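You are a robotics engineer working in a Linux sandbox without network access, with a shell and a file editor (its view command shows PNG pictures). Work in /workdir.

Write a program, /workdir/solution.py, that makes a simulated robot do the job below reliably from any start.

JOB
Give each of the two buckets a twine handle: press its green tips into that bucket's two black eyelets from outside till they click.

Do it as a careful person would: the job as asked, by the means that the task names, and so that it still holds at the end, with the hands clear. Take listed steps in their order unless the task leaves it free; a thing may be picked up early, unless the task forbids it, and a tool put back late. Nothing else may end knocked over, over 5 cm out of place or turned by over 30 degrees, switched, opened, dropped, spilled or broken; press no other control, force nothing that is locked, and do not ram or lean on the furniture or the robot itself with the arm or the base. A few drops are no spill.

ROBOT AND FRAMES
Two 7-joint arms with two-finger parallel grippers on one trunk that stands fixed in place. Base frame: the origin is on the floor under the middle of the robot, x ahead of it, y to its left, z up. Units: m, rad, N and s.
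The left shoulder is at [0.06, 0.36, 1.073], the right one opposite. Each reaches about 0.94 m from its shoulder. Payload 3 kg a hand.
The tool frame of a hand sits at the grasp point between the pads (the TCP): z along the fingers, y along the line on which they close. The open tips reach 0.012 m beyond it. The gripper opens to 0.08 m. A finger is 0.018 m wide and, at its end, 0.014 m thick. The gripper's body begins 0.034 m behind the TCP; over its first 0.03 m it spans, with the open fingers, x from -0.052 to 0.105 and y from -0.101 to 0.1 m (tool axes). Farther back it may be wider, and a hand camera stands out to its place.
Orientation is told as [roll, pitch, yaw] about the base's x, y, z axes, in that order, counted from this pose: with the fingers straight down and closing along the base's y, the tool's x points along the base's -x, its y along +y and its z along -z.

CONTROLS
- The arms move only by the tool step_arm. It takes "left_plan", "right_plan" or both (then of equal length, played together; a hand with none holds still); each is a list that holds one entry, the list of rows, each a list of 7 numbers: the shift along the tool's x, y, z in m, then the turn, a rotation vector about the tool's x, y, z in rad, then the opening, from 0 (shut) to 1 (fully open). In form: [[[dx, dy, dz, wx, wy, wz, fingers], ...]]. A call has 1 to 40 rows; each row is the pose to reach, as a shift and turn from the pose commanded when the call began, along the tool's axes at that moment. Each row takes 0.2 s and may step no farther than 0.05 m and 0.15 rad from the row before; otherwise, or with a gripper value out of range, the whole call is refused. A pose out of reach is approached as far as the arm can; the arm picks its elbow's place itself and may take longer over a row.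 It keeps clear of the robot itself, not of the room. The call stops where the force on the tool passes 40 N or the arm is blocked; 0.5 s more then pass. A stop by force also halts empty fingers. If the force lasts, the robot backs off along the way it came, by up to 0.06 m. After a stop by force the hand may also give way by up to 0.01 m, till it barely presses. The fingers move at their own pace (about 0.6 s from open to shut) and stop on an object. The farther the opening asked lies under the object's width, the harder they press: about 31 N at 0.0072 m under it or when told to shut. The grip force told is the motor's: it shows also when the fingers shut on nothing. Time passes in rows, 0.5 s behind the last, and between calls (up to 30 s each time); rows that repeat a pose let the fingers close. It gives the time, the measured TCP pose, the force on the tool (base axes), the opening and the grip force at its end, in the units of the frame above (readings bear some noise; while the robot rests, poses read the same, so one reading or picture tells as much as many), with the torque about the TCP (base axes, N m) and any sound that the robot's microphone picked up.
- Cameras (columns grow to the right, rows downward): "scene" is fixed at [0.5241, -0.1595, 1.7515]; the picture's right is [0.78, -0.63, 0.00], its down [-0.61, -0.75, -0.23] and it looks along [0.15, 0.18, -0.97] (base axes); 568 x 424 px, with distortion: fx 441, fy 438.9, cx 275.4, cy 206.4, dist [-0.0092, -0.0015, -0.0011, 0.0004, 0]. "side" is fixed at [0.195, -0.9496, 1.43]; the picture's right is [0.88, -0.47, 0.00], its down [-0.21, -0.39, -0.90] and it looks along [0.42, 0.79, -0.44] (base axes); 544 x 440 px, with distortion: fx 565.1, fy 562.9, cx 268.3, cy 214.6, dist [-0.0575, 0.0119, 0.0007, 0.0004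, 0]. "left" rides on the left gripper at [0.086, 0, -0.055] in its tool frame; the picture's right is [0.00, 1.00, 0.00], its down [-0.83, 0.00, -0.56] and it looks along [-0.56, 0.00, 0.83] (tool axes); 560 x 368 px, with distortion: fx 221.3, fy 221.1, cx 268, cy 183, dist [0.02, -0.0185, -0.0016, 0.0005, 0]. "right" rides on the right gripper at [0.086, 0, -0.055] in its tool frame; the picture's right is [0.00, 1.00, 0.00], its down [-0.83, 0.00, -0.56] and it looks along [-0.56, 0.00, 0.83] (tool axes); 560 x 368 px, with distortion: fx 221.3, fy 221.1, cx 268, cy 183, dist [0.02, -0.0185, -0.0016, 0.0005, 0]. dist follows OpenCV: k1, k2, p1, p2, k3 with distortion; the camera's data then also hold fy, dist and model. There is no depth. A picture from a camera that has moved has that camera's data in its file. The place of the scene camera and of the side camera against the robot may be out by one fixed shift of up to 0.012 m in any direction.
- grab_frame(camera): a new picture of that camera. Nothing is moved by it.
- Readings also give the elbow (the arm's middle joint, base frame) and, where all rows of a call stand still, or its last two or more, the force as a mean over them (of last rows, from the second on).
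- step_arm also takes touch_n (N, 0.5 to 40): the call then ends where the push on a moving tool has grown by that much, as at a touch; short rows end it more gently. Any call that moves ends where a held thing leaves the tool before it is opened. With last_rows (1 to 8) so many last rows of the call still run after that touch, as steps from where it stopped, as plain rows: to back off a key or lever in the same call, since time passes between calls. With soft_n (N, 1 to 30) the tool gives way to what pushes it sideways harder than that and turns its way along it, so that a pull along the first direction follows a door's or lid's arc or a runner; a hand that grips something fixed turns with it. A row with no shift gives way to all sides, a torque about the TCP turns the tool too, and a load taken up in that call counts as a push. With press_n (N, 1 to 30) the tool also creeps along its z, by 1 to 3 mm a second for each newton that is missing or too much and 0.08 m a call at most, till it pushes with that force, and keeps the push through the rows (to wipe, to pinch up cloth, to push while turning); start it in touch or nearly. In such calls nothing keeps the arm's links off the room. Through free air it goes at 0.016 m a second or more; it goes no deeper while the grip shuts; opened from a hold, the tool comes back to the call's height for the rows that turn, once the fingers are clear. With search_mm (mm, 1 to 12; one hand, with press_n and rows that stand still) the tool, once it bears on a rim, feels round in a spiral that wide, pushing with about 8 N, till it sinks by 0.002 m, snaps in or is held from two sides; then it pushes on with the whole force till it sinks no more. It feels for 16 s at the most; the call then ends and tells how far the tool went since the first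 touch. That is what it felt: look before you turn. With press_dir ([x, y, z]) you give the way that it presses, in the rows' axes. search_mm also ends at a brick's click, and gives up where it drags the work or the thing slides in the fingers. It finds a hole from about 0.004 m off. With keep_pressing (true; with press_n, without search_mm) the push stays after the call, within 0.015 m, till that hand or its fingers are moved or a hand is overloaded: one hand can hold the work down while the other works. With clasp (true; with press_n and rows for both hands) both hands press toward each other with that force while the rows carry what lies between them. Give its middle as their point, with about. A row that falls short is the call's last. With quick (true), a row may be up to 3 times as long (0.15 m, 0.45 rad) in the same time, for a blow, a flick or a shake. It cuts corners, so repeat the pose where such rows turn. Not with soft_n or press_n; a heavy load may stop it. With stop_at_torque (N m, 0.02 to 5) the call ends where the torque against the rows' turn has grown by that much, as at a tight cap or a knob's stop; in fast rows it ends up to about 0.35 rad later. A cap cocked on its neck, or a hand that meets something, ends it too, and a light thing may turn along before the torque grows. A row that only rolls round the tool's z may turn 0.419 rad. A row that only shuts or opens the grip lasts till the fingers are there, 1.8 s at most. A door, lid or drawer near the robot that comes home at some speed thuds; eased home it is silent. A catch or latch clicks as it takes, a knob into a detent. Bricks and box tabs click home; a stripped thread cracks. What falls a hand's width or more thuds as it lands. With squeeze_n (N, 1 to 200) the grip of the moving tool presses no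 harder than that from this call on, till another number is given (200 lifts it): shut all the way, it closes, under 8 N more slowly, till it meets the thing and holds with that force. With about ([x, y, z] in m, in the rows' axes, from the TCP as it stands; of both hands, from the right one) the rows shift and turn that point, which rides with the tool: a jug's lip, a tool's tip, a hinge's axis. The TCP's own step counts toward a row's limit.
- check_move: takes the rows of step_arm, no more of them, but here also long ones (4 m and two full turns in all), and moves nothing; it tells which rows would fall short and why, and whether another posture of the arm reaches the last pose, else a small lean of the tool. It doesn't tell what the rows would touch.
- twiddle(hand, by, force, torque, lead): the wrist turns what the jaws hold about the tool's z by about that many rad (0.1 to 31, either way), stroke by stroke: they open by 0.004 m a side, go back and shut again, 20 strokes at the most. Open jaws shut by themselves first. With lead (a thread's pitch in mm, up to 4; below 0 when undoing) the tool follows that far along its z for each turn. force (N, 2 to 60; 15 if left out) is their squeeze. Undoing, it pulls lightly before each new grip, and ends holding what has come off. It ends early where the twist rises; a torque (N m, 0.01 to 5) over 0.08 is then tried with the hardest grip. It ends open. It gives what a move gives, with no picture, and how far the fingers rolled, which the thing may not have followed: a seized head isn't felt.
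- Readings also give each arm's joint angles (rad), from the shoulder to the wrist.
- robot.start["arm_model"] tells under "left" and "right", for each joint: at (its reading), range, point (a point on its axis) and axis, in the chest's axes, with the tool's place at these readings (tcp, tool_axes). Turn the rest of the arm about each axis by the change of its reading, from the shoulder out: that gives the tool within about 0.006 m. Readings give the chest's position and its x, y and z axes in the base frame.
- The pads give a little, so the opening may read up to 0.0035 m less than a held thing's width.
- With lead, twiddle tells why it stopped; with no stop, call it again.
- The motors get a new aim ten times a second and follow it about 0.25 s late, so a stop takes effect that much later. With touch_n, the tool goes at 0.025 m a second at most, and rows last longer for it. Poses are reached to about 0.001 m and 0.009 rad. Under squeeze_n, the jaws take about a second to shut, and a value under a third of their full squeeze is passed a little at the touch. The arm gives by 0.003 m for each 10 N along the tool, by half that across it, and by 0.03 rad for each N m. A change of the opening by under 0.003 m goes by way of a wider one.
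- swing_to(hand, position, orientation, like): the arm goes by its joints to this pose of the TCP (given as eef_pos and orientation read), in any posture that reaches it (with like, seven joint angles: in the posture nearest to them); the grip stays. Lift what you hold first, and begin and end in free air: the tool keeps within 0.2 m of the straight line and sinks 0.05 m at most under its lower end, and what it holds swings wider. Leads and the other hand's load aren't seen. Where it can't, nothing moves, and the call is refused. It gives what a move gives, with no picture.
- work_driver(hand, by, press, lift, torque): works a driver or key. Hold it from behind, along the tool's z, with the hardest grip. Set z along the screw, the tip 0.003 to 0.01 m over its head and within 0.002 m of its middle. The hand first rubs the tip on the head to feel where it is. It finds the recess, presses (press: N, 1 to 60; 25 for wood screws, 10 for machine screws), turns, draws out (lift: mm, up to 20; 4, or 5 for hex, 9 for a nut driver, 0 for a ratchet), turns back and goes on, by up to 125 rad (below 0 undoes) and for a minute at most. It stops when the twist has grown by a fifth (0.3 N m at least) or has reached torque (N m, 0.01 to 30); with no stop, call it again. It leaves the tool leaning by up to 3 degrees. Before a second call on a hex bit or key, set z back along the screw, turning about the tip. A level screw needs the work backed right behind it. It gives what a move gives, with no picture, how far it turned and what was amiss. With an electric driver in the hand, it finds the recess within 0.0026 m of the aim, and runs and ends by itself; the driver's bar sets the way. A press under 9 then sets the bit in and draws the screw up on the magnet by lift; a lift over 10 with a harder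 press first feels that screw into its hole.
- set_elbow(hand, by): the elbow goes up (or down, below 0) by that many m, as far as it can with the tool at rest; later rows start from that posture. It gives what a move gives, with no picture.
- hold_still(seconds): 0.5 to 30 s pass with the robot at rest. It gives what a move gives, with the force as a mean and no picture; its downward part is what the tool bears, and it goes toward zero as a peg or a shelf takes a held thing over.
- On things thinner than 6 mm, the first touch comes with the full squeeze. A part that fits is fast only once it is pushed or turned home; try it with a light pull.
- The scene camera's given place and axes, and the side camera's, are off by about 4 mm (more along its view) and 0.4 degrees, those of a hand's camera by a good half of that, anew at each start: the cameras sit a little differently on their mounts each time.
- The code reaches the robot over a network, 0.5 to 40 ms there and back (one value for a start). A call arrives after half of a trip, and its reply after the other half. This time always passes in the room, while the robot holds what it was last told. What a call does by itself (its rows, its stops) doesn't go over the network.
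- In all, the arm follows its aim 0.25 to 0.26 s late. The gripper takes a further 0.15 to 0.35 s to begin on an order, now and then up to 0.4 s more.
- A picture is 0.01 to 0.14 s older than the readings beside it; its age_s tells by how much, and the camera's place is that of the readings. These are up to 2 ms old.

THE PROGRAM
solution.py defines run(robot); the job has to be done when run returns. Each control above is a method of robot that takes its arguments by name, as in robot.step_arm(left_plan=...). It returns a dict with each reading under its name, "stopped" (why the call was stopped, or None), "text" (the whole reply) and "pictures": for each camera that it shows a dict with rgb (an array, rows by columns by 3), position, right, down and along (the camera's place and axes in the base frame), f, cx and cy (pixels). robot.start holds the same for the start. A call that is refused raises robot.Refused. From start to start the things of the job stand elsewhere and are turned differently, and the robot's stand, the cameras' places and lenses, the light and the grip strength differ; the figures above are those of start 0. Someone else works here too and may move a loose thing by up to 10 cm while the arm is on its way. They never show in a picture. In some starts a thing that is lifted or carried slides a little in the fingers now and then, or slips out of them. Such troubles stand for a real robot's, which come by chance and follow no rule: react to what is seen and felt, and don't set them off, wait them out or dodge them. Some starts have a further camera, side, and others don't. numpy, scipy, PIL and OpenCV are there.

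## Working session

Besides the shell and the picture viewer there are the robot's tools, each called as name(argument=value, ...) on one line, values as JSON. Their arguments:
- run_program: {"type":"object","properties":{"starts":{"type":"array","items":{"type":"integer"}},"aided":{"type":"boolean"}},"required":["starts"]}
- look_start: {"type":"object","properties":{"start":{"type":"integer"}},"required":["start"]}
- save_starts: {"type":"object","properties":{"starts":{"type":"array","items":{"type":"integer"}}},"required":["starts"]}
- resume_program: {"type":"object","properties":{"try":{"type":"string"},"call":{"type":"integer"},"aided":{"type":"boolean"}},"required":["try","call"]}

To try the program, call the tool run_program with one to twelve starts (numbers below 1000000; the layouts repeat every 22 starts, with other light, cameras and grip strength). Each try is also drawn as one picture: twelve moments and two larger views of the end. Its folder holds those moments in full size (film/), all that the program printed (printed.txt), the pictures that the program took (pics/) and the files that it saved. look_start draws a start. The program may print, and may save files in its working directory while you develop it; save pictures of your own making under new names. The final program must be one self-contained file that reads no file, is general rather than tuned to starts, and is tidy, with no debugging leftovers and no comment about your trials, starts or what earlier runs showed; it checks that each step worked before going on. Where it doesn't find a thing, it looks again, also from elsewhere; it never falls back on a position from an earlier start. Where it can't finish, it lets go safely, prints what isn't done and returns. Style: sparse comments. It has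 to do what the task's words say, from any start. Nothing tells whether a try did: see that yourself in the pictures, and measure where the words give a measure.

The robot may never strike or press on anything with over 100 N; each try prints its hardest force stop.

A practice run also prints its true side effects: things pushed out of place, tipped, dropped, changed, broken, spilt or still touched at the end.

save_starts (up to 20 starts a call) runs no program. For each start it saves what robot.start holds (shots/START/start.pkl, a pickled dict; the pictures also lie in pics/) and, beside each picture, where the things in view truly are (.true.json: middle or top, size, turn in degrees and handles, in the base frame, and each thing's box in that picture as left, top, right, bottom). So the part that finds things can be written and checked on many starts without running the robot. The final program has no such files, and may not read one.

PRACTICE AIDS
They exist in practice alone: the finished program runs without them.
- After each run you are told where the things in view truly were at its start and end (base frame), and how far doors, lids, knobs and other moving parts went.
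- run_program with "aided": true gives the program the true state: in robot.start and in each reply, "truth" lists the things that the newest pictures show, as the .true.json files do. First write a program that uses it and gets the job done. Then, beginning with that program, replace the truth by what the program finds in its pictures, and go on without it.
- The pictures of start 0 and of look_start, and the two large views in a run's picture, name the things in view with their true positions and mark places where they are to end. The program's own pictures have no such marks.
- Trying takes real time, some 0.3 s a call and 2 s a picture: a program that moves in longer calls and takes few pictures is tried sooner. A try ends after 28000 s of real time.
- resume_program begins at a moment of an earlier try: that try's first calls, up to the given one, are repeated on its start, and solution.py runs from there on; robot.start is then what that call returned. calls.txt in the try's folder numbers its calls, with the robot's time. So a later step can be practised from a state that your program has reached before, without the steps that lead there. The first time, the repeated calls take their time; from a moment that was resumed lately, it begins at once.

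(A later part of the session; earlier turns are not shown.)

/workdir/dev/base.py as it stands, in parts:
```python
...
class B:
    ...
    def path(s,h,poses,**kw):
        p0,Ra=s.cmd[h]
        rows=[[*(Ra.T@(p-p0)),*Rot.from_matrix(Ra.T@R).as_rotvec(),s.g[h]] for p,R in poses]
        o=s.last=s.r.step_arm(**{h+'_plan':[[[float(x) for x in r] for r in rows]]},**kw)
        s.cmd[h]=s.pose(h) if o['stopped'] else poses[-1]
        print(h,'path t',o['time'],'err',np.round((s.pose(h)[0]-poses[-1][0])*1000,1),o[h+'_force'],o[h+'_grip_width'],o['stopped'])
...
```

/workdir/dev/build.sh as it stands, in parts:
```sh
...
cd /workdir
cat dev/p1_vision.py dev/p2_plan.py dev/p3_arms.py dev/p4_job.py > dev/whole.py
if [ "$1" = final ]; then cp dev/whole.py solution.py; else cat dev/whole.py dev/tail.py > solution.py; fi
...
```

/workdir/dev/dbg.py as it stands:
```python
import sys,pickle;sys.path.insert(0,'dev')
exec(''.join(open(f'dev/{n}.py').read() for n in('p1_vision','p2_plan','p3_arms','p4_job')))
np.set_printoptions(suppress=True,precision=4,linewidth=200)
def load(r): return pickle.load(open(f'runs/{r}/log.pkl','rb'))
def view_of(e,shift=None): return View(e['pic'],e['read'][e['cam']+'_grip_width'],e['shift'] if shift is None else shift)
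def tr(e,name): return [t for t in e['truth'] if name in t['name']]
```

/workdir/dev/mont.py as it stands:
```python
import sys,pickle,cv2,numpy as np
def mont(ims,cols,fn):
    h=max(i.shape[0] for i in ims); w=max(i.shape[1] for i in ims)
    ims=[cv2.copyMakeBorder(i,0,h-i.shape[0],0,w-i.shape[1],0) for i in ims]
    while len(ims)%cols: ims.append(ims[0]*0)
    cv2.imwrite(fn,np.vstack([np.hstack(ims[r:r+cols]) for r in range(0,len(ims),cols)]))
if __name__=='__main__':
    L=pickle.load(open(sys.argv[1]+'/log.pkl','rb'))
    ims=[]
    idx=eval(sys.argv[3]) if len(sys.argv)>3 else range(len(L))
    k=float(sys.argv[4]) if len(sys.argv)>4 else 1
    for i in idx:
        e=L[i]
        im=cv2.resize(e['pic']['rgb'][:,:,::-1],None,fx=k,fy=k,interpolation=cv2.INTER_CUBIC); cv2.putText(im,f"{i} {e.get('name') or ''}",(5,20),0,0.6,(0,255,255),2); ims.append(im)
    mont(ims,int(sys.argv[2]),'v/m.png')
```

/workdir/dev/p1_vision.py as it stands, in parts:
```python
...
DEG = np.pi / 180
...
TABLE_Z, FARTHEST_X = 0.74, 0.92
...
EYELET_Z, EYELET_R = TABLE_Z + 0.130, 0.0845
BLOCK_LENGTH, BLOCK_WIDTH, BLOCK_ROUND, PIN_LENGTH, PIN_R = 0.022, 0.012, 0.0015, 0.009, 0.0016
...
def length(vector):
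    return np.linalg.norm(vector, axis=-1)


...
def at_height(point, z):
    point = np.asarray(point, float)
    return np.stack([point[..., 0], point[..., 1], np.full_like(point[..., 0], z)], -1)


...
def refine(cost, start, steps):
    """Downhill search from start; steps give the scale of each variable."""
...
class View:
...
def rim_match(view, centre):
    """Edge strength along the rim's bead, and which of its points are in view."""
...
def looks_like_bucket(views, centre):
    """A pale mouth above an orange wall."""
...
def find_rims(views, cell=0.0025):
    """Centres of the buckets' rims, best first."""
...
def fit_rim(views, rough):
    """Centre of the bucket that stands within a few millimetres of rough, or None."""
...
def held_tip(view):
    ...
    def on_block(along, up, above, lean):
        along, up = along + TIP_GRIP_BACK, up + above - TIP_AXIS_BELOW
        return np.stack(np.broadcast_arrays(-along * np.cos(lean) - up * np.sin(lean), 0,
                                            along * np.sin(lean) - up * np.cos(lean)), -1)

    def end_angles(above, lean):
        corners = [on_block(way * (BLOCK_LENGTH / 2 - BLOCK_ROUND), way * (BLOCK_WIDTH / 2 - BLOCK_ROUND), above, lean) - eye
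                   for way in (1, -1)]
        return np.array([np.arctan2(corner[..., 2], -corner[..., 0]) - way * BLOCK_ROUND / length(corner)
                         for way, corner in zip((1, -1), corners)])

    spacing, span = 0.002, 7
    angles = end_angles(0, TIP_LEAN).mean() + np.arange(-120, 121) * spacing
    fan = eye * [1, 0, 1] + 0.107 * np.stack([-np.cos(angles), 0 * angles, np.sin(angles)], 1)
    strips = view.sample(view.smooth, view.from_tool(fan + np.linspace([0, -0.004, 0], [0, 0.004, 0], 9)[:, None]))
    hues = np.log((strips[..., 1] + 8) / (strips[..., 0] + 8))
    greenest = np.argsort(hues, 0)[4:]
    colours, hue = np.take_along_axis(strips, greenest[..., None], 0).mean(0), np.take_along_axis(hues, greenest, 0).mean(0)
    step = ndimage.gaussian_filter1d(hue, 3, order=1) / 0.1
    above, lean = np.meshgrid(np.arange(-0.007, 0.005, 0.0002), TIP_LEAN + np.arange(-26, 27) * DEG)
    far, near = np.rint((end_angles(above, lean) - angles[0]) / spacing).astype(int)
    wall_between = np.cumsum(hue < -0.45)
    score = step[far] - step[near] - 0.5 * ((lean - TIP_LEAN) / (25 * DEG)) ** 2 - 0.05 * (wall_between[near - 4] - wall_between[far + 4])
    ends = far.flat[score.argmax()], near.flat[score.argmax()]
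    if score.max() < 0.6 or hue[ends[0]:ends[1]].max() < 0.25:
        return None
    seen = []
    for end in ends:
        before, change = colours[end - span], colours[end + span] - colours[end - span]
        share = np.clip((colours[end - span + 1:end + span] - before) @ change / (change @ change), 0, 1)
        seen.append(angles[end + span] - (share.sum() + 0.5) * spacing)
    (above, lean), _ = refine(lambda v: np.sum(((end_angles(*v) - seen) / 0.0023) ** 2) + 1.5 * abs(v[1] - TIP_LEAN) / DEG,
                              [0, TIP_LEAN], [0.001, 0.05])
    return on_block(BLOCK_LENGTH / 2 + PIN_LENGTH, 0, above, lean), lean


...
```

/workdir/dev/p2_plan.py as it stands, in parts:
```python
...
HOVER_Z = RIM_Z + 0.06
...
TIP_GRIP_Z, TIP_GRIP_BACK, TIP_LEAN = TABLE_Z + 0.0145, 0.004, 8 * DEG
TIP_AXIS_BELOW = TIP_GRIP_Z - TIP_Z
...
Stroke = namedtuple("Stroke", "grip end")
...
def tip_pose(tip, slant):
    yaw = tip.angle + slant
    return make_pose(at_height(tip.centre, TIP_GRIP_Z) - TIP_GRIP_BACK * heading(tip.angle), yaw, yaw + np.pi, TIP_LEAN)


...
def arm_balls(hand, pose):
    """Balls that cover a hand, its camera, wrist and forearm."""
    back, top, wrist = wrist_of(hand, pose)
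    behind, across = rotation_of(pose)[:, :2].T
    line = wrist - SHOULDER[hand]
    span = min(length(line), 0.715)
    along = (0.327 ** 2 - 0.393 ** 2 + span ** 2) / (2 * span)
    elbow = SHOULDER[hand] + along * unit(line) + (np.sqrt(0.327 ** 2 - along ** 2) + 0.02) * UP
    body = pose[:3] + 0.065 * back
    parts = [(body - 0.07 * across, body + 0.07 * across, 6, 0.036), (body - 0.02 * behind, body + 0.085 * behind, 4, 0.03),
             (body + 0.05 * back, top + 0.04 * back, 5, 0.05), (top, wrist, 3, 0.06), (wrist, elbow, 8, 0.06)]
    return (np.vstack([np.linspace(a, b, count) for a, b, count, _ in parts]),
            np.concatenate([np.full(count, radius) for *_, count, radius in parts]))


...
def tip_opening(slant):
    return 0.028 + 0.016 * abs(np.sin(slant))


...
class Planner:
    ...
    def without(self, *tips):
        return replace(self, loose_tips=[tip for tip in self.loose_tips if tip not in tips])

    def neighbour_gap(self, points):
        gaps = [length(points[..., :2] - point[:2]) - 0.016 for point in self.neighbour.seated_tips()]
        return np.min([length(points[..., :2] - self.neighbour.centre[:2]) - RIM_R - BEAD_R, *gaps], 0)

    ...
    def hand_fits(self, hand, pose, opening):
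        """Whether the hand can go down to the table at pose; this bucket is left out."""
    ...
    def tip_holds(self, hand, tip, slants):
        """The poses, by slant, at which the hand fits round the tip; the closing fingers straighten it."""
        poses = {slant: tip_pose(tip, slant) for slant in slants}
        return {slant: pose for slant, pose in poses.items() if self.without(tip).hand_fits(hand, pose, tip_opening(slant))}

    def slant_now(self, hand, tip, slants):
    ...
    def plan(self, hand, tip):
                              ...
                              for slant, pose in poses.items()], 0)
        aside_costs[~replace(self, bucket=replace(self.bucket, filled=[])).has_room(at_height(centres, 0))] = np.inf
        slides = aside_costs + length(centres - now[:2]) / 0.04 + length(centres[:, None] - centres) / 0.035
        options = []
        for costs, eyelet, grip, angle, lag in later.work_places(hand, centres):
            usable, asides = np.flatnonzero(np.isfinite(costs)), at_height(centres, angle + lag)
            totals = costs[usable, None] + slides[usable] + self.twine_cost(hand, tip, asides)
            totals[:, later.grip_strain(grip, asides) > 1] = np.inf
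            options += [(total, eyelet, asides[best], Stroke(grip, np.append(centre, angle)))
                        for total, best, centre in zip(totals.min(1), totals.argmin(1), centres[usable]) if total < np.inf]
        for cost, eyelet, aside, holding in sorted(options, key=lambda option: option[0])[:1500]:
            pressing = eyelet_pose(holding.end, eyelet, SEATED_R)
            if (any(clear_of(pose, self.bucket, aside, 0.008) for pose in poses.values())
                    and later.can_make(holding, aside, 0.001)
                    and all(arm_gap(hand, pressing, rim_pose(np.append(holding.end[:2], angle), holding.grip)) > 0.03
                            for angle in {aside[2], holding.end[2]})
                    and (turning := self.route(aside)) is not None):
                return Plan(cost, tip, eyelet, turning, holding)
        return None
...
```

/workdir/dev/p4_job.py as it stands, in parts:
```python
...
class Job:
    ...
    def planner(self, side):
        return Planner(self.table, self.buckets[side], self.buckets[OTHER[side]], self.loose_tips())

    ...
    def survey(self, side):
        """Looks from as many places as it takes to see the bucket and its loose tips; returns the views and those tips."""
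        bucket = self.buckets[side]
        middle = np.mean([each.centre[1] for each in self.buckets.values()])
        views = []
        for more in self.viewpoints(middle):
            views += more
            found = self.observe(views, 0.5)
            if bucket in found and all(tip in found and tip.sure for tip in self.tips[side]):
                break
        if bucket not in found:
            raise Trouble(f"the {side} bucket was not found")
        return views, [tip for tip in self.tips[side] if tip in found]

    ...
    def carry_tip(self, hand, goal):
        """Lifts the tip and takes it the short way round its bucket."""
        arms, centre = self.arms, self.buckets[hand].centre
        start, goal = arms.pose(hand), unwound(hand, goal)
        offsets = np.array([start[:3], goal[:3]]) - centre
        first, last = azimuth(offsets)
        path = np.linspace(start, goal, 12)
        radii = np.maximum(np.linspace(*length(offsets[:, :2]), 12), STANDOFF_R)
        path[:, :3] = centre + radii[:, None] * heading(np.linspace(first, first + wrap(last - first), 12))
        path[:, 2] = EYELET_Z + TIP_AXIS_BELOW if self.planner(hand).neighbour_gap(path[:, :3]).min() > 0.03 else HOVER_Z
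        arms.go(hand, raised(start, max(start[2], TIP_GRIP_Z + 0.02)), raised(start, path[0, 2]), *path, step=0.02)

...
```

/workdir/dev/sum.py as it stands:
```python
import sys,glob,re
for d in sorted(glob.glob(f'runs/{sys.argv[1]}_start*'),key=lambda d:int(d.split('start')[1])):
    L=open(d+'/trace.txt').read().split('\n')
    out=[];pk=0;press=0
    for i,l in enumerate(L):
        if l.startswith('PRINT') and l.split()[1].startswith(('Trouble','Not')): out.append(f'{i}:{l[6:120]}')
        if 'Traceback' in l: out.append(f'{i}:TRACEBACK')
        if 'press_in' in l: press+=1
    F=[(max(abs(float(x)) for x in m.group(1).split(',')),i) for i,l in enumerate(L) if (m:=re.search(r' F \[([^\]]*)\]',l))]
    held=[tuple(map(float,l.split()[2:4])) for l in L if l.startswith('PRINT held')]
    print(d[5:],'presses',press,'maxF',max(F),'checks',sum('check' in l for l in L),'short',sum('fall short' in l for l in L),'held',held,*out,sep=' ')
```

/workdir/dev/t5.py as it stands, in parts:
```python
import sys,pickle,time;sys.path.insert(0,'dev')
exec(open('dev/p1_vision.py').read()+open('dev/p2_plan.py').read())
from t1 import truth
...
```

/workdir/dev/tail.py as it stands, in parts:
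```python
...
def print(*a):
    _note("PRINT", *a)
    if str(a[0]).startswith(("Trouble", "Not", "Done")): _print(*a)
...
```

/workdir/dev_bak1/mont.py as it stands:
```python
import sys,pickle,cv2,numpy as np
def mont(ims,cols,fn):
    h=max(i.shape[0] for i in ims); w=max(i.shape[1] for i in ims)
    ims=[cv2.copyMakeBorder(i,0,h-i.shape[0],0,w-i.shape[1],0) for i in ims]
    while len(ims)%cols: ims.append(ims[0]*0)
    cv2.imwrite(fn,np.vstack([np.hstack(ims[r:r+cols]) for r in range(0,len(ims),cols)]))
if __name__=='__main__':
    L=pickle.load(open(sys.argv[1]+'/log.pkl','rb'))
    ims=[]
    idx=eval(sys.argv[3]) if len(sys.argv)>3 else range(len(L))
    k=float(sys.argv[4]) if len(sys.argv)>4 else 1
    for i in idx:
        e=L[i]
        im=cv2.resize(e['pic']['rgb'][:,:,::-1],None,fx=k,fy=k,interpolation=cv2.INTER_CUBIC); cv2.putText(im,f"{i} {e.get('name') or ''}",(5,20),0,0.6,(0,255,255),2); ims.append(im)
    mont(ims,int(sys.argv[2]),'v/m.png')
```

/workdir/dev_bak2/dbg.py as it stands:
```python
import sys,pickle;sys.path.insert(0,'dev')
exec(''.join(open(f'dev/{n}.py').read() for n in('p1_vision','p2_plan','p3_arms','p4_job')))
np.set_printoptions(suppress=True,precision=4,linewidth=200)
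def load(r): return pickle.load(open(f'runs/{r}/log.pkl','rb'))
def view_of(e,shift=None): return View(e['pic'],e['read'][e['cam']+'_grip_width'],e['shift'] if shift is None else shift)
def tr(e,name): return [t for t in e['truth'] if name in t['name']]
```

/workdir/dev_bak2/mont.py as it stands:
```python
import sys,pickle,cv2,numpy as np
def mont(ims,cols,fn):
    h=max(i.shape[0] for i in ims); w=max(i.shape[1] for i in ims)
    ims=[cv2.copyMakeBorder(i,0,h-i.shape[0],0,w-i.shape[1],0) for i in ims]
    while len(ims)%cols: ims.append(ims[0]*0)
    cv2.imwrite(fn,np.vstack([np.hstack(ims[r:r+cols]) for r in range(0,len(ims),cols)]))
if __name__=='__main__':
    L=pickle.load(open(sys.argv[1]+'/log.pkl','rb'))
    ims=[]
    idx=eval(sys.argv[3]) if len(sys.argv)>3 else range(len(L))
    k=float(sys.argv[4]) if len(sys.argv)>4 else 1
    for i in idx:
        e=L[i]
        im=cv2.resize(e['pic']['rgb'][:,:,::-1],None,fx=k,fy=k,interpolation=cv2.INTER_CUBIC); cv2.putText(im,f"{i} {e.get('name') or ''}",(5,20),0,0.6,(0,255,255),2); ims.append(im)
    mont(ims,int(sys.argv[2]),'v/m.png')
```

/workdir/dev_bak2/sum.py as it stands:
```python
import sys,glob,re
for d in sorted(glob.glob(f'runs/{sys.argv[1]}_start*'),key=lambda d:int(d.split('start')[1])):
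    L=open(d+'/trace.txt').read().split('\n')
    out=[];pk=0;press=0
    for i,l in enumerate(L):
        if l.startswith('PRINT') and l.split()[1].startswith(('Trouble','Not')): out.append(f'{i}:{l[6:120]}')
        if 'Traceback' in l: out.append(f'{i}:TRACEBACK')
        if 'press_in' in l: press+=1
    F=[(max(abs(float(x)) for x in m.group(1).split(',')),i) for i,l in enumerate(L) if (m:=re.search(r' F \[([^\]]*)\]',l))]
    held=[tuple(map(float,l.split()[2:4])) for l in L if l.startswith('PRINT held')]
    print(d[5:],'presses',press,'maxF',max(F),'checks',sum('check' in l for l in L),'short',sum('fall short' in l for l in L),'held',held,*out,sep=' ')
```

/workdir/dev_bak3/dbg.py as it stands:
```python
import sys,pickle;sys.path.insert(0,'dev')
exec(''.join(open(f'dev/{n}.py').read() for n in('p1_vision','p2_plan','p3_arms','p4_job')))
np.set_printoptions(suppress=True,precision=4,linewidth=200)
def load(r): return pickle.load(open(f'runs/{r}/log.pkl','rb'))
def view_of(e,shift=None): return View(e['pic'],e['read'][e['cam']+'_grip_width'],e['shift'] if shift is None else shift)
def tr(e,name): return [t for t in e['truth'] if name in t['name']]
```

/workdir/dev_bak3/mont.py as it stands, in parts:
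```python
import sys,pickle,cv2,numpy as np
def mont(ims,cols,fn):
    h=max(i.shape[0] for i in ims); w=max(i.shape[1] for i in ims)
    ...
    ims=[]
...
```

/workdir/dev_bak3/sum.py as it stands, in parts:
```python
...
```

```bash
cd /workdir && python3 - <<'E'
def edit(f,pairs):
    p=open(f).read()
    for a,b in pairs:
        assert p.count(a)==1,(a,p.count(a))
        p=p.replace(a,b)
    open(f,'w').write(p)
edit('dev/p1_vision.py',[
('''        corners = [on_block(way * (BLOCK_LENGTH / 2 - BLOCK_ROUND), way * (BLOCK_WIDTH / 2 - BLOCK_ROUND), above, lean) - eye
                   for way in (1, -1)]
''','''        along, up = BLOCK_LENGTH / 2 - BLOCK_ROUND, BLOCK_WIDTH / 2 - BLOCK_ROUND
        corners = [on_block(way * along, way * up, above, lean) - eye for way in (1, -1)]
'''),
('''    colours, hue = np.take_along_axis(strips, greenest[..., None], 0).mean(0), np.take_along_axis(hues, greenest, 0).mean(0)
''','''    colours = np.take_along_axis(strips, greenest[..., None], 0).mean(0)
    hue = np.take_along_axis(hues, greenest, 0).mean(0)
'''),
('''    wall_between = np.cumsum(hue < -0.45)
    score = step[far] - step[near] - 0.5 * ((lean - TIP_LEAN) / (25 * DEG)) ** 2 - 0.05 * (wall_between[near - 4] - wall_between[far + 4])
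''','''    wall = np.cumsum(hue < -0.45)
    score = (step[far] - step[near] - 0.5 * ((lean - TIP_LEAN) / (25 * DEG)) ** 2
             - 0.05 * (wall[near - 4] - wall[far + 4]))
'''),
('''    (above, lean), _ = refine(lambda v: np.sum(((end_angles(*v) - seen) / 0.0023) ** 2) + 1.5 * abs(v[1] - TIP_LEAN) / DEG,
                              [0, TIP_LEAN], [0.001, 0.05])
''','''
    def cost(seat):
        return np.sum(((end_angles(*seat) - seen) / 0.0023) ** 2) + 1.5 * abs(seat[1] - TIP_LEAN) / DEG

    (above, lean), _ = refine(cost, [0, TIP_LEAN], [0.001, 0.05])
''')])
edit('dev/p2_plan.py',[
('''    parts = [(body - 0.07 * across, body + 0.07 * across, 6, 0.036), (body - 0.02 * behind, body + 0.085 * behind, 4, 0.03),
''','''    parts = [(body - 0.07 * across, body + 0.07 * across, 6, 0.036),
             (body - 0.02 * behind, body + 0.085 * behind, 4, 0.03),
'''),
('''        poses = {slant: tip_pose(tip, slant) for slant in slants}
        return {slant: pose for slant, pose in poses.items() if self.without(tip).hand_fits(hand, pose, tip_opening(slant))}
''','''        return {slant: tip_pose(tip, slant) for slant in slants
                if self.without(tip).hand_fits(hand, tip_pose(tip, slant), tip_opening(slant))}
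'''),
('''            options += [(total, eyelet, asides[best], Stroke(grip, np.append(centre, angle)))
                        for total, best, centre in zip(totals.min(1), totals.argmin(1), centres[usable]) if total < np.inf]
''','''            options += [(row.min(), eyelet, asides[row.argmin()], Stroke(grip, np.append(centre, angle)))
                        for row, centre in zip(totals, centres[usable]) if row.min() < np.inf]
''')])
edit('dev/p4_job.py',[
('''Looks from as many places as it takes to see the bucket and its loose tips; returns the views and those tips.''',
 '''Looks from as many places as it takes to see a bucket and its loose tips; returns views and tips.'''),
('''        path[:, 2] = EYELET_Z + TIP_AXIS_BELOW if self.planner(hand).neighbour_gap(path[:, :3]).min() > 0.03 else HOVER_Z
''','''        past_neighbour = self.planner(hand).neighbour_gap(path[:, :3]).min() > 0.03
        path[:, 2] = EYELET_Z + TIP_AXIS_BELOW if past_neighbour else HOVER_Z
''')])
E
dev/build.sh; awk 'length>120{print FILENAME": "FNR": "$0}' dev/p?_*.py; python3 - <<'E'
import ast,re,collections
s=open('/workdir/dev/whole.py').read();t=ast.parse(s)
names=[n.name for n in ast.walk(t) if isinstance(n,(ast.FunctionDef,ast.ClassDef))]
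names+=[x.id for n in t.body if isinstance(n,ast.Assign) for x in ast.walk(n.targets[0]) if isinstance(x,ast.Name)]
names+=[a.asname or a.name for n in t.body if isinstance(n,(ast.Import,ast.ImportFrom)) for a in n.names]
print('unused',[n for n in names if len(re.findall(r'\b'+n+r'\b',s))<2])
for f in ast.walk(t):
    if isinstance(f,ast.FunctionDef):
        st={x.id for x in ast.walk(f) if isinstance(x,ast.Name) and isinstance(x.ctx,ast.Store)}|{a.arg for a in f.args.args}
        ld={x.id for x in ast.walk(f) if isinstance(x,ast.Name) and isinstance(x.ctx,ast.Load)}
        if st-ld-{'_','self'}: print(f.name,st-ld-{'_','self'})
E
python3 dev/t5.py | grep -ci none; rm -rf dev_bak3; cp -r dev dev_bak3
```

```text
built
unused ['run']
0
```

run_program(starts=[208,209,210,211,212,213,214,215])

```text
start 208: the program ran to its end; ended at 393 s after 254 calls; force stops 0; side effects: none; picture: runs/021_start208/film.png
truly, at the start (base frame, m): tipped twine middle [0.778, 0.154, 0.742]; handle tip middle [0.664, 0.162, 0.746], turned -16.0 degrees; handle tip middle [0.677, 0.208, 0.746], turned -16.0 degrees; tipped twine middle [0.838, -0.399, 0.742]; handle tip middle [0.737, -0.345, 0.746], turned -16.0 degrees; handle tip middle [0.724, -0.391, 0.746], turned -16.0 degrees; eyelet bucket middle [0.71, -0.185, 0.812], turned 147.0 degrees; eyelet bucket middle [0.71, 0.025, 0.812], turned 123.0 degrees; orange treat box left inner wall middle [0.688, -0.467, 0.741], turned to 0.0 degrees (shut 90.0, open 0.0); orange treat box left front ear middle [0.613, -0.528, 0.741], turned to -0.0 degrees (shut 90.0, open 0.0); orange treat box left wall top middle [0.688, -0.494, 0.741], turned to -0.0 degrees (shut 90.0, open 0.0)
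truly, at the end (base frame, m): tipped twine middle [0.722, 0.079, 0.805]; handle tip middle [0.802, 0.025, 0.87], turned 147.0 degrees; handle tip middle [0.62, 0.069, 0.87], turned -16.0 degrees; tipped twine middle [0.716, -0.22, 0.804]; handle tip middle [0.619, -0.202, 0.87], turned 18.0 degrees; handle tip middle [0.803, -0.168, 0.87], turned -140.0 degrees; orange treat box left front ear middle [0.613, -0.528, 0.741], turned to -0.0 degrees (shut 90.0, open 0.0); orange treat box left inner wall middle [0.688, -0.467, 0.741], turned to 0.0 degrees (shut 90.0, open 0.0); orange treat box left wall top middle [0.688, -0.494, 0.741], turned to -0.0 degrees (shut 90.0, open 0.0); orange treat box left outer wall middle [0.688, -0.522, 0.741], turned to -0.0 degrees (shut 90.0, open 0.0); orange treat box front wall middle [0.612, -0.63, 0.741], turned to 0.0 degrees (shut 90.0, open 0.0); eyelet bucket middle [0.71, -0.185, 0.812], turned 145.0 degrees; orange treat box middle [0.688, -0.63, 0.741], turned -90.0 degrees; orange treat box left back ear middle [0.763, -0.528, 0.741], turned to 0.0 degrees (shut 90.0, open 0.0); orange treat box right front ear middle [0.613, -0.732, 0.741], turned to -0.0 degrees (shut 90.0, open 0.0); orange treat box back wall middle [0.764, -0.63, 0.741], turned to -0.0 degrees (shut 90.0, open 0.0)
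truly, parts that move: orange treat box left inner wall turns from 90 (shut) to 0 (open) degrees: 0 at the start, 0 to 0 on the way, 0 at the end; orange treat box left front ear turns from 90 (shut) to 0 (open) degrees: -0 at the start, -0 to -0 on the way, -0 at the end; orange treat box left wall top turns from 90 (shut) to 0 (open) degrees: -0 at the start, -0 to -0 on the way, -0 at the end; orange treat box left outer wall turns from 90 (shut) to 0 (open) degrees: -0 at the start, -0 to -0 on the way, -0 at the end; orange treat box left back ear turns from 90 (shut) to 0 (open) degrees: 0 at the start, 0 to 0 on the way, 0 at the end; orange treat box left lid wing turns from 90 (shut) to 0 (open) degrees: 0 at the start, 0 to 0 on the way, 0 at the end; orange treat box front wall turns from 90 (shut) to 0 (open) degrees: 0 at the start, 0 to 0 on the way, 0 at the end; orange treat box right front ear turns from 90 (shut) to 0 (open) degrees: -0 at the start, -0 to -0 on the way, -0 at the end

start 209: the program ran to its end; ended at 396 s after 246 calls; force stops 0; side effects: none; picture: runs/021_start209/film.png
truly, at the start (base frame, m): tipped twine middle [0.757, 0.22, 0.742]; handle tip middle [0.654, 0.17, 0.746], turned 13.0 degrees; handle tip middle [0.643, 0.217, 0.746], turned 13.0 degrees; tipped twine middle [0.688, -0.358, 0.742]; handle tip middle [0.576, -0.333, 0.746], turned 0.0 degrees; handle tip middle [0.576, -0.381, 0.746], turned 0.0 degrees; eyelet bucket middle [0.71, -0.185, 0.812], turned 147.0 degrees; orange treat box left inner wall middle [0.688, -0.467, 0.741], turned to 0.0 degrees (shut 90.0, open 0.0); orange treat box left wall top middle [0.688, -0.494, 0.741], turned to -0.0 degrees (shut 90.0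, open 0.0); orange treat box left front ear middle [0.613, -0.528, 0.741], turned to -0.0 degrees (shut 90.0, open 0.0); orange treat box left outer wall middle [0.688, -0.522, 0.741], turned to -0.0 degrees (shut 90.0, open 0.0); eyelet bucket middle [0.729, 0.033, 0.812], turned 103.0 degrees; orange treat box left back ear middle [0.763, -0.528, 0.741], turned to 0.0 degrees (shut 90.0, open 0.0)
truly, at the end (base frame, m): tipped twine middle [0.748, 0.085, 0.803]; handle tip middle [0.805, 0.003, 0.87], turned 169.0 degrees; handle tip middle [0.651, 0.108, 0.87], turned -58.0 degrees; tipped twine middle [0.704, -0.151, 0.805]; handle tip middle [0.618, -0.207, 0.87], turned -13.0 degrees; handle tip middle [0.8, -0.167, 0.87], turned 109.0 degrees; orange treat box left front ear middle [0.613, -0.528, 0.741], turned to -0.0 degrees (shut 90.0, open 0.0); orange treat box left inner wall middle [0.688, -0.467, 0.741], turned to 0.0 degrees (shut 90.0, open 0.0); orange treat box left wall top middle [0.688, -0.494, 0.741], turned to -0.0 degrees (shut 90.0, open 0.0); orange treat box left outer wall middle [0.688, -0.522, 0.741], turned to -0.0 degrees (shut 90.0, open 0.0); orange treat box front wall middle [0.612, -0.63, 0.741], turned to 0.0 degrees (shut 90.0, open 0.0); eyelet bucket middle [0.709, -0.187, 0.812], turned 148.0 degrees; orange treat box middle [0.688, -0.63, 0.741], turned -90.0 degrees; orange treat box left back ear middle [0.763, -0.528, 0.741], turned to 0.0 degrees (shut 90.0, open 0.0); orange treat box right front ear middle [0.613, -0.732, 0.741], turned to -0.0 degrees (shut 90.0, open 0.0); orange treat box back wall middle [0.764, -0.63, 0.741], turned to -0.0 degrees (shut 90.0, open 0.0)
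truly, parts that move: orange treat box left inner wall turns from 90 (shut) to 0 (open) degrees: 0 at the start, 0 to 0 on the way, 0 at the end; orange treat box left wall top turns from 90 (shut) to 0 (open) degrees: -0 at the start, -0 to -0 on the way, -0 at the end; orange treat box left front ear turns from 90 (shut) to 0 (open) degrees: -0 at the start, -0 to -0 on the way, -0 at the end; orange treat box left outer wall turns from 90 (shut) to 0 (open) degrees: -0 at the start, -0 to -0 on the way, -0 at the end; orange treat box left back ear turns from 90 (shut) to 0 (open) degrees: 0 at the start, 0 to 0 on the way, 0 at the end; orange treat box left lid wing turns from 90 (shut) to 0 (open) degrees: 0 at the start, 0 to 0 on the way, 0 at the end; orange treat box front wall turns from 90 (shut) to 0 (open) degrees: 0 at the start, 0 to 0 on the way, 0 at the end; orange treat box right front ear turns from 90 (shut) to 0 (open) degrees: -0 at the start, -0 to -0 on the way, -0 at the end

start 210: the program ran to its end; ended at 375 s after 250 calls; force stops 0; side effects: none; picture: runs/021_start210/film.png
truly, at the start (base frame, m): tipped twine middle [0.769, 0.24, 0.742]; handle tip middle [0.658, 0.208, 0.746], turned 4.0 degrees; handle tip middle [0.655, 0.256, 0.746], turned 4.0 degrees; tipped twine middle [0.815, -0.255, 0.742]; handle tip middle [0.707, -0.294, 0.746], turned 32.0 degrees; handle tip middle [0.732, -0.335, 0.746], turned 32.0 degrees; eyelet bucket middle [0.702, -0.137, 0.812], turned 153.0 degrees; eyelet bucket middle [0.71, 0.075, 0.812], turned 123.0 degrees
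truly, at the end (base frame, m): tipped twine middle [0.714, 0.136, 0.803]; handle tip middle [0.617, 0.116, 0.87], turned -13.0 degrees; handle tip middle [0.8, 0.084, 0.87], turned 160.0 degrees; tipped twine middle [0.722, -0.162, 0.825]; handle tip middle [0.79, -0.103, 0.87], turned -165.0 degrees; handle tip middle [0.613, -0.163, 0.87], turned 24.0 degrees; orange treat box left front ear middle [0.613, -0.478, 0.741], turned to -0.0 degrees (shut 90.0, open 0.0); orange treat box left inner wall middle [0.688, -0.417, 0.741], turned to 0.0 degrees (shut 90.0, open 0.0); orange treat box left wall top middle [0.688, -0.444, 0.741], turned to -0.0 degrees (shut 90.0, open 0.0); orange treat box left outer wall middle [0.688, -0.472, 0.741], turned to -0.0 degrees (shut 90.0, open 0.0); orange treat box front wall middle [0.612, -0.58, 0.741], turned to 0.0 degrees (shut 90.0, open 0.0); orange treat box middle [0.688, -0.58, 0.741], turned -90.0 degrees; orange treat box left back ear middle [0.763, -0.478, 0.741], turned to 0.0 degrees (shut 90.0, open 0.0); orange treat box right front ear middle [0.613, -0.682, 0.741], turned to -0.0 degrees (shut 90.0, open 0.0); eyelet bucket middle [0.701, -0.133, 0.812], turned 154.0 degrees; orange treat box back wall middle [0.764, -0.58, 0.741], turned to -0.0 degrees (shut 90.0, open 0.0)
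truly, parts that move: orange treat box left inner wall turns from 90 (shut) to 0 (open) degrees: 0 at the start, 0 to 0 on the way, 0 at the end; orange treat box left wall top turns from 90 (shut) to 0 (open) degrees: -0 at the start, -0 to -0 on the way, -0 at the end; orange treat box left front ear turns from 90 (shut) to 0 (open) degrees: -0 at the start, -0 to -0 on the way, -0 at the end; orange treat box left outer wall turns from 90 (shut) to 0 (open) degrees: -0 at the start, -0 to -0 on the way, -0 at the end; orange treat box left back ear turns from 90 (shut) to 0 (open) degrees: 0 at the start, 0 to 0 on the way, 0 at the end; orange treat box left lid wing turns from 90 (shut) to 0 (open) degrees: 0 at the start, 0 to 0 on the way, 0 at the end; orange treat box front wall turns from 90 (shut) to 0 (open) degrees: 0 at the start, 0 to 0 on the way, 0 at the end; orange treat box right front ear turns from 90 (shut) to 0 (open) degrees: -0 at the start, -0 to -0 on the way, -0 at the end

start 211: the program ran to its end; ended at 383 s after 251 calls; force stops 0; side effects: none; picture: runs/021_start211/film.png
truly, at the start (base frame, m): tipped twine middle [0.724, 0.275, 0.742]; handle tip middle [0.61, 0.256, 0.746], turned -3.0 degrees; handle tip middle [0.613, 0.304, 0.746], turned -3.0 degrees; tipped twine middle [0.831, -0.205, 0.742]; handle tip middle [0.716, -0.214, 0.746], turned 17.0 degrees; handle tip middle [0.73, -0.26, 0.746], turned 17.0 degrees; eyelet bucket middle [0.696, 0.125, 0.812], turned 122.0 degrees; eyelet bucket middle [0.724, -0.096, 0.812], turned 166.0 degrees
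truly, at the end (base frame, m): tipped twine middle [0.701, 0.181, 0.802]; handle tip middle [0.604, 0.166, 0.87], turned -10.0 degrees; handle tip middle [0.787, 0.128, 0.87], turned 178.0 degrees; tipped twine middle [0.74, -0.12, 0.804]; handle tip middle [0.8, -0.04, 0.87], turned -159.0 degrees; handle tip middle [0.642, -0.141, 0.87], turned -137.0 degrees; orange treat box left front ear middle [0.613, -0.428, 0.741], turned to -0.0 degrees (shut 90.0, open 0.0); orange treat box front wall middle [0.612, -0.53, 0.741], turned to 0.0 degrees (shut 90.0, open 0.0); orange treat box left outer wall middle [0.688, -0.422, 0.741], turned to -0.0 degrees (shut 90.0, open 0.0); orange treat box left wall top middle [0.688, -0.394, 0.741], turned to -0.0 degrees (shut 90.0, open 0.0); orange treat box left inner wall middle [0.688, -0.367, 0.741], turned to 0.0 degrees (shut 90.0, open 0.0); orange treat box middle [0.688, -0.53, 0.741], turned -90.0 degrees; orange treat box right front ear middle [0.613, -0.632, 0.741], turned to -0.0 degrees (shut 90.0, open 0.0); orange treat box left back ear middle [0.763, -0.428, 0.741], turned to 0.0 degrees (shut 90.0, open 0.0); eyelet bucket middle [0.695, 0.147, 0.812], turned 123.0 degrees; orange treat box back wall middle [0.764, -0.53, 0.741], turned to -0.0 degrees (shut 90.0, open 0.0)
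truly, parts that move: orange treat box left inner wall turns from 90 (shut) to 0 (open) degrees: 0 at the start, 0 to 0 on the way, 0 at the end; orange treat box left wall top turns from 90 (shut) to 0 (open) degrees: -0 at the start, -0 to -0 on the way, -0 at the end; orange treat box left front ear turns from 90 (shut) to 0 (open) degrees: -0 at the start, -0 to -0 on the way, -0 at the end; orange treat box left outer wall turns from 90 (shut) to 0 (open) degrees: -0 at the start, -0 to -0 on the way, -0 at the end; orange treat box left back ear turns from 90 (shut) to 0 (open) degrees: 0 at the start, 0 to 0 on the way, 0 at the end; orange treat box left lid wing turns from 90 (shut) to 0 (open) degrees: 0 at the start, 0 to 0 on the way, 0 at the end; orange treat box front wall turns from 90 (shut) to 0 (open) degrees: 0 at the start, 0 to 0 on the way, 0 at the end; orange treat box right front ear turns from 90 (shut) to 0 (open) degrees: -0 at the start, -0 to -0 on the way, -0 at the end

start 212: the program ran to its end; ended at 473 s after 283 calls; force stops 0; side effects: none; picture: runs/021_start212/film.png
truly, at the start (base frame, m): tipped twine middle [0.778, 0.352, 0.742]; handle tip middle [0.67, 0.311, 0.746], turned 8.0 degrees; handle tip middle [0.663, 0.359, 0.746], turned 8.0 degrees; tipped twine middle [0.76, -0.169, 0.742]; handle tip middle [0.652, -0.207, 0.746], turned 31.0 degrees; handle tip middle [0.677, -0.248, 0.746], turned 32.0 degrees; eyelet bucket middle [0.71, -0.035, 0.812], turned 147.0 degrees; eyelet bucket middle [0.71, 0.175, 0.812], turned 123.0 degrees; orange treat box left inner wall middle [0.688, -0.317, 0.741], turned to 0.0 degrees (shut 90.0, open 0.0); orange treat box left wall top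 middle [0.688, -0.344, 0.741], turned to -0.0 degrees (shut 90.0, open 0.0)
truly, at the end (base frame, m): tipped twine middle [0.718, 0.237, 0.803]; handle tip middle [0.802, 0.182, 0.87], turned 150.0 degrees; handle tip middle [0.619, 0.221, 0.87], turned -18.0 degrees; tipped twine middle [0.76, -0.169, 0.742]; handle tip middle [0.652, -0.207, 0.746], turned 31.0 degrees; handle tip middle [0.677, -0.248, 0.746], turned 32.0 degrees; orange treat box left front ear middle [0.613, -0.378, 0.741], turned to -0.0 degrees (shut 90.0, open 0.0); orange treat box front wall middle [0.612, -0.48, 0.741], turned to 0.0 degrees (shut 90.0, open 0.0); orange treat box left outer wall middle [0.688, -0.372, 0.741], turned to -0.0 degrees (shut 90.0, open 0.0); orange treat box middle [0.688, -0.48, 0.741], turned -90.0 degrees; orange treat box right front ear middle [0.613, -0.582, 0.741], turned to -0.0 degrees (shut 90.0, open 0.0); orange treat box left wall top middle [0.688, -0.344, 0.741], turned to -0.0 degrees (shut 90.0, open 0.0); orange treat box left inner wall middle [0.688, -0.317, 0.741], turned to 0.0 degrees (shut 90.0, open 0.0); eyelet bucket middle [0.71, 0.202, 0.812], turned 123.0 degrees; orange treat box right outer wall middle [0.688, -0.588, 0.741], turned to -0.0 degrees (shut 90.0, open 0.0); orange treat box left back ear middle [0.763, -0.378, 0.741], turned to 0.0 degrees (shut 90.0, open 0.0)
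truly, parts that move: orange treat box left inner wall turns from 90 (shut) to 0 (open) degrees: 0 at the start, 0 to 0 on the way, 0 at the end; orange treat box left wall top turns from 90 (shut) to 0 (open) degrees: -0 at the start, -0 to -0 on the way, -0 at the end; orange treat box left front ear turns from 90 (shut) to 0 (open) degrees: -0 at the start, -0 to -0 on the way, -0 at the end; orange treat box left outer wall turns from 90 (shut) to 0 (open) degrees: -0 at the start, -0 to -0 on the way, -0 at the end; orange treat box left back ear turns from 90 (shut) to 0 (open) degrees: 0 at the start, 0 to 0 on the way, 0 at the end; orange treat box left lid wing turns from 90 (shut) to 0 (open) degrees: 0 at the start, 0 to 0 on the way, 0 at the end; orange treat box front wall turns from 90 (shut) to 0 (open) degrees: 0 at the start, 0 to 0 on the way, 0 at the end; orange treat box right front ear turns from 90 (shut) to 0 (open) degrees: -0 at the start, -0 to -0 on the way, -0 at the end
Trouble: the left bucket is not where it was.
Trouble: the left bucket is not where it was.
Trouble: the left bucket is not where it was.
Trouble: the left bucket is not where it was.
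Trouble: the left bucket is not where it was.
Trouble: the left bucket is not where it was.
Trouble: the right bucket is not where it was.
Trouble: the right bucket is not where it was.
Trouble: the right bucket is not where it was.
Trouble: the right bucket is not where it was.
Trouble: the right bucket is not where it was.
Trouble: the right bucket is not where it was.
Trouble: the right bucket is not where it was.
Trouble: the right bucket is not where it was.
Trouble: the right bucket is not where it was.
Trouble: the right bucket is not where it was.
Trouble: the right bucket is not where it was.
Trouble: the right bucket is not where it was.
Trouble: the right bucket is not where it was.
Trouble: the right bucket is not where it was.
Trouble: the right bucket is not where it was.
Trouble: the right bucket is not where it was.
Not done: 2 of the right bucket's eyelets got no tip.

start 213: the program ran to its end; ended at 405 s after 267 calls; force stops 0; side effects: none; picture: runs/021_start213/film.png
truly, at the start (base frame, m): tipped twine middle [0.694, 0.169, 0.742]; handle tip middle [0.605, 0.097, 0.746], turned 27.0 degrees; handle tip middle [0.584, 0.14, 0.746], turned 27.0 degrees; tipped twine middle [0.844, -0.336, 0.742]; handle tip middle [0.729, -0.34, 0.746], turned 14.0 degrees; handle tip middle [0.741, -0.386, 0.746], turned 14.0 degrees; eyelet bucket middle [0.736, -0.18, 0.812], turned 171.0 degrees; eyelet bucket middle [0.754, 0.017, 0.812], turned 110.0 degrees
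truly, at the end (base frame, m): tipped twine middle [0.769, 0.071, 0.805]; handle tip middle [0.835, -0.003, 0.87], turned -173.0 degrees; handle tip middle [0.669, 0.082, 0.87], turned -66.0 degrees; tipped twine middle [0.754, -0.209, 0.803]; handle tip middle [0.658, -0.234, 0.87], turned 13.0 degrees; handle tip middle [0.811, -0.127, 0.87], turned -118.0 degrees; orange treat box left front ear middle [0.613, -0.528, 0.741], turned to -0.0 degrees (shut 90.0, open 0.0); orange treat box left inner wall middle [0.688, -0.467, 0.741], turned to 0.0 degrees (shut 90.0, open 0.0); orange treat box left wall top middle [0.688, -0.494, 0.741], turned to -0.0 degrees (shut 90.0, open 0.0); orange treat box left outer wall middle [0.688, -0.522, 0.741], turned to -0.0 degrees (shut 90.0, open 0.0); orange treat box front wall middle [0.612, -0.63, 0.741], turned to 0.0 degrees (shut 90.0, open 0.0); eyelet bucket middle [0.735, -0.18, 0.812], turned 170.0 degrees; orange treat box middle [0.688, -0.63, 0.741], turned -90.0 degrees; orange treat box left back ear middle [0.763, -0.528, 0.741], turned to 0.0 degrees (shut 90.0, open 0.0); orange treat box right front ear middle [0.613, -0.732, 0.741], turned to -0.0 degrees (shut 90.0, open 0.0); orange treat box back wall middle [0.764, -0.63, 0.741], turned to -0.0 degrees (shut 90.0, open 0.0)
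truly, parts that move: orange treat box left inner wall turns from 90 (shut) to 0 (open) degrees: 0 at the start, 0 to 0 on the way, 0 at the end; orange treat box left wall top turns from 90 (shut) to 0 (open) degrees: -0 at the start, -0 to -0 on the way, -0 at the end; orange treat box left front ear turns from 90 (shut) to 0 (open) degrees: -0 at the start, -0 to -0 on the way, -0 at the end; orange treat box left outer wall turns from 90 (shut) to 0 (open) degrees: -0 at the start, -0 to -0 on the way, -0 at the end; orange treat box left back ear turns from 90 (shut) to 0 (open) degrees: 0 at the start, 0 to 0 on the way, 0 at the end; orange treat box left lid wing turns from 90 (shut) to 0 (open) degrees: 0 at the start, 0 to 0 on the way, 0 at the end; orange treat box front wall turns from 90 (shut) to 0 (open) degrees: 0 at the start, 0 to 0 on the way, 0 at the end; orange treat box right front ear turns from 90 (shut) to 0 (open) degrees: -0 at the start, -0 to -0 on the way, -0 at the end

start 214: the program ran to its end; ended at 379 s after 232 calls; force stops 0; side effects: none; picture: runs/021_start214/film.png
truly, at the start (base frame, m): tipped twine middle [0.819, 0.291, 0.713]; handle tip middle [0.763, 0.21, 0.746], turned -105.0 degrees; handle tip middle [0.745, 0.255, 0.746], turned 21.0 degrees; tipped twine middle [0.71, -0.277, 0.742]; handle tip middle [0.596, -0.268, 0.746], turned 7.0 degrees; handle tip middle [0.602, -0.315, 0.746], turned 7.0 degrees; eyelet bucket middle [0.729, -0.137, 0.812], turned 153.0 degrees; eyelet bucket middle [0.71, 0.075, 0.812], turned 123.0 degrees
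truly, at the end (base frame, m): tipped twine middle [0.718, 0.132, 0.804]; handle tip middle [0.618, 0.118, 0.87], turned -109.0 degrees; handle tip middle [0.802, 0.078, 0.87], turned 167.0 degrees; tipped twine middle [0.741, -0.171, 0.804]; handle tip middle [0.64, -0.164, 0.87], turned 48.0 degrees; handle tip middle [0.819, -0.113, 0.87], turned -125.0 degrees; orange treat box left front ear middle [0.613, -0.478, 0.741], turned to -0.0 degrees (shut 90.0, open 0.0); orange treat box left inner wall middle [0.688, -0.417, 0.741], turned to 0.0 degrees (shut 90.0, open 0.0); orange treat box left wall top middle [0.688, -0.444, 0.741], turned to -0.0 degrees (shut 90.0, open 0.0); orange treat box left outer wall middle [0.688, -0.472, 0.741], turned to -0.0 degrees (shut 90.0, open 0.0); orange treat box front wall middle [0.612, -0.58, 0.741], turned to 0.0 degrees (shut 90.0, open 0.0); orange treat box middle [0.688, -0.58, 0.741], turned -90.0 degrees; orange treat box left back ear middle [0.763, -0.478, 0.741], turned to 0.0 degrees (shut 90.0, open 0.0); orange treat box right front ear middle [0.613, -0.682, 0.741], turned to -0.0 degrees (shut 90.0, open 0.0); orange treat box back wall middle [0.764, -0.58, 0.741], turned to -0.0 degrees (shut 90.0, open 0.0); eyelet bucket middle [0.73, -0.138, 0.812], turned 151.0 degrees
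truly, parts that move: orange treat box left inner wall turns from 90 (shut) to 0 (open) degrees: 0 at the start, 0 to 0 on the way, 0 at the end; orange treat box left wall top turns from 90 (shut) to 0 (open) degrees: -0 at the start, -0 to -0 on the way, -0 at the end; orange treat box left front ear turns from 90 (shut) to 0 (open) degrees: -0 at the start, -0 to -0 on the way, -0 at the end; orange treat box left outer wall turns from 90 (shut) to 0 (open) degrees: -0 at the start, -0 to -0 on the way, -0 at the end; orange treat box left back ear turns from 90 (shut) to 0 (open) degrees: 0 at the start, 0 to 0 on the way, 0 at the end; orange treat box left lid wing turns from 90 (shut) to 0 (open) degrees: 0 at the start, 0 to 0 on the way, 0 at the end; orange treat box front wall turns from 90 (shut) to 0 (open) degrees: 0 at the start, 0 to 0 on the way, 0 at the end; orange treat box right front ear turns from 90 (shut) to 0 (open) degrees: -0 at the start, -0 to -0 on the way, -0 at the end

start 215: the program ran to its end; ended at 380 s after 255 calls; force stops 0; side effects: none; picture: runs/021_start215/film.png
truly, at the start (base frame, m): tipped twine middle [0.735, 0.348, 0.7]; handle tip middle [0.696, 0.271, 0.746], turned -85.0 degrees; handle tip middle [0.67, 0.312, 0.746], turned -17.0 degrees; tipped twine middle [0.815, -0.341, 0.742]; handle tip middle [0.733, -0.261, 0.746], turned -32.0 degrees; handle tip middle [0.707, -0.302, 0.746], turned -32.0 degrees; eyelet bucket middle [0.723, -0.081, 0.812], turned 157.0 degrees; eyelet bucket middle [0.691, 0.127, 0.812], turned 119.0 degrees; orange treat box left inner wall middle [0.688, -0.367, 0.741], turned to 0.0 degrees (shut 90.0, open 0.0); orange treat box left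 front ear middle [0.613, -0.428, 0.741], turned to -0.0 degrees (shut 90.0, open 0.0); orange treat box left wall top middle [0.688, -0.394, 0.741], turned to -0.0 degrees (shut 90.0, open 0.0)
truly, at the end (base frame, m): tipped twine middle [0.695, 0.183, 0.804]; handle tip middle [0.775, 0.125, 0.87], turned -174.0 degrees; handle tip middle [0.595, 0.172, 0.87], turned 36.0 degrees; tipped twine middle [0.734, -0.112, 0.804]; handle tip middle [0.634, -0.117, 0.87], turned 78.0 degrees; handle tip middle [0.806, -0.044, 0.87], turned -57.0 degrees; orange treat box left front ear middle [0.613, -0.428, 0.741], turned to -0.0 degrees (shut 90.0, open 0.0); orange treat box front wall middle [0.612, -0.53, 0.741], turned to 0.0 degrees (shut 90.0, open 0.0); orange treat box left outer wall middle [0.688, -0.422, 0.741], turned to -0.0 degrees (shut 90.0, open 0.0); orange treat box left wall top middle [0.688, -0.394, 0.741], turned to -0.0 degrees (shut 90.0, open 0.0); orange treat box left inner wall middle [0.688, -0.367, 0.741], turned to 0.0 degrees (shut 90.0, open 0.0); orange treat box middle [0.688, -0.53, 0.741], turned -90.0 degrees; orange treat box right front ear middle [0.613, -0.632, 0.741], turned to -0.0 degrees (shut 90.0, open 0.0); orange treat box left back ear middle [0.763, -0.428, 0.741], turned to 0.0 degrees (shut 90.0, open 0.0); eyelet bucket middle [0.685, 0.149, 0.812], turned 121.0 degrees; orange treat box back wall middle [0.764, -0.53, 0.741], turned to -0.0 degrees (shut 90.0, open 0.0)
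truly, parts that move: orange treat box left inner wall turns from 90 (shut) to 0 (open) degrees: 0 at the start, 0 to 0 on the way, 0 at the end; orange treat box left front ear turns from 90 (shut) to 0 (open) degrees: -0 at the start, -0 to -0 on the way, -0 at the end; orange treat box left wall top turns from 90 (shut) to 0 (open) degrees: -0 at the start, -0 to -0 on the way, -0 at the end; orange treat box left outer wall turns from 90 (shut) to 0 (open) degrees: -0 at the start, -0 to -0 on the way, -0 at the end; orange treat box left back ear turns from 90 (shut) to 0 (open) degrees: 0 at the start, 0 to 0 on the way, 0 at the end; orange treat box left lid wing turns from 90 (shut) to 0 (open) degrees: 0 at the start, 0 to 0 on the way, 0 at the end; orange treat box front wall turns from 90 (shut) to 0 (open) degrees: 0 at the start, 0 to 0 on the way, 0 at the end; orange treat box right front ear turns from 90 (shut) to 0 (open) degrees: -0 at the start, -0 to -0 on the way, -0 at the end
```

```bash
cd /workdir; python3 dev/sum.py 021 | cut -c1-150; python3 - <<'E'
exec(open('dev/dbg.py').read())
L=load('021_start212')
print({e['cam']:e['shift'] for e in L[2:6]})
for i,e in enumerate(L[:60]):
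    if e['name'].endswith('grip_bucket'):
        v=view_of(e);r=find_rims([v])
        b=min((b[0] for b in e['buckets'].values()),key=lambda b:abs(length(b[:2]-v.tcp[:2])-.083))
        c=fit_rim([v],at_height(b,TABLE_Z));s,seen=rim_match(v,c if c is not None else b)
        print(i,e['cam'],len(r),b,c,round(s[seen].mean(),2),seen.sum(),looks_like_bucket([v],at_height(b,TABLE_Z)),v.rgb.mean((0,1)).round())
E
```

```text
021_start208 presses 4 maxF (7.4, 170) checks 6 short 0 held [(12.2, 8.0), (11.1, 8.0), (13.5, 8.0), (12.9, 8.0)]
021_start209 presses 4 maxF (6.5, 67) checks 6 short 0 held [(13.1, 8.0), (12.2, 7.9), (13.7, 8.0), (13.4, 8.0)]
021_start210 presses 4 maxF (8.6, 136) checks 6 short 0 held [(11.6, 8.0), (8.5, 12.3), (13.1, 8.0), (12.0, 8.0)]
021_start211 presses 4 maxF (9.2, 99) checks 7 short 0 held [(12.1, 8.0), (11.6, 8.0), (12.3, 8.0), (12.4, 8.0)]
021_start212 presses 2 maxF (7.3, 165) checks 5 short 0 held [(12.6, 8.0), (12.2, 8.0)] 21:Trouble: the left bucket is not where it was. 38:Trouble: t
021_start213 presses 4 maxF (6.3, 155) checks 6 short 0 held [(11.6, 8.0), (12.1, 7.9), (12.3, 8.0), (11.9, 8.0)]
021_start214 presses 4 maxF (6.4, 261) checks 6 short 0 held [(12.0, 8.1), (12.4, 8.0), (11.5, 8.0), (11.3, 8.0)]
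021_start215 presses 4 maxF (7.0, 350) checks 6 short 0 held [(11.9, 8.0), (12.0, 8.0), (12.7, 8.0), (10.3, 8.0)]
{'left': array([-0.0006,  0.0013,  0.0003]), 'right': array([-0.0015, -0.0038,  0.0003])}
6 left 0 [ 0.7075  0.1772 -0.2861] None 0.2 107 True [194. 182. 170.]
9 left 0 [ 0.7054  0.1764 -0.2956] None 0.24 108 True [183. 171. 160.]
12 left 0 [ 0.7051  0.1763 -0.2986] None 0.24 108 True [186. 174. 162.]
15 left 0 [ 0.7053  0.1768 -0.2968] None 0.23 107 True [190. 177. 166.]
18 left 0 [ 0.7054  0.176  -0.2874] None 0.24 107 True [187. 174. 163.]
21 left 0 [ 0.7055  0.1766 -0.2991] None 0.24 108 True [189. 176. 165.]
24 left 1 [ 0.7054  0.1769 -0.2936] [0.7102 0.1772 0.74  ] 0.39 107 True [180. 168. 157.]
27 right 1 [0.6094 0.1289 0.3526] [0.6108 0.1268 0.74  ] 0.75 108 True [95. 91. 86.]
32 left 1 [0.6108 0.1291 0.3562] [0.6114 0.1295 0.74  ] 0.38 107 True [165. 153. 143.]
35 right 2 [ 0.6111  0.1618 -0.8749] [0.6095 0.1609 0.74  ] 0.77 107 True [145. 139. 132.]
40 left 1 [ 0.6247  0.1642 -1.3741] [0.6261 0.1644 0.74  ] 0.41 108 True [160. 145. 134.]
45 left 1 [ 0.7076 -0.0328  0.2295] None 0.12 107 True [223. 212. 201.]
48 left 1 [ 0.7076 -0.0326  0.2311] None 0.1 107 True [225. 214. 204.]
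51 left 1 [ 0.7089 -0.0352  0.2389] None 0.06 108 True [223. 212. 201.]
54 left 1 [ 0.7078 -0.0331  0.2319] None 0.1 108 True [224. 212. 202.]
57 left 1 [ 0.7089 -0.035   0.2329] None 0.05 108 True [229. 219. 209.]
```

```bash
cd /workdir && python3 dev/mont.py runs/021_start212 2 "[6,45,4,27]" 1.0
```

```text
(no output)
```

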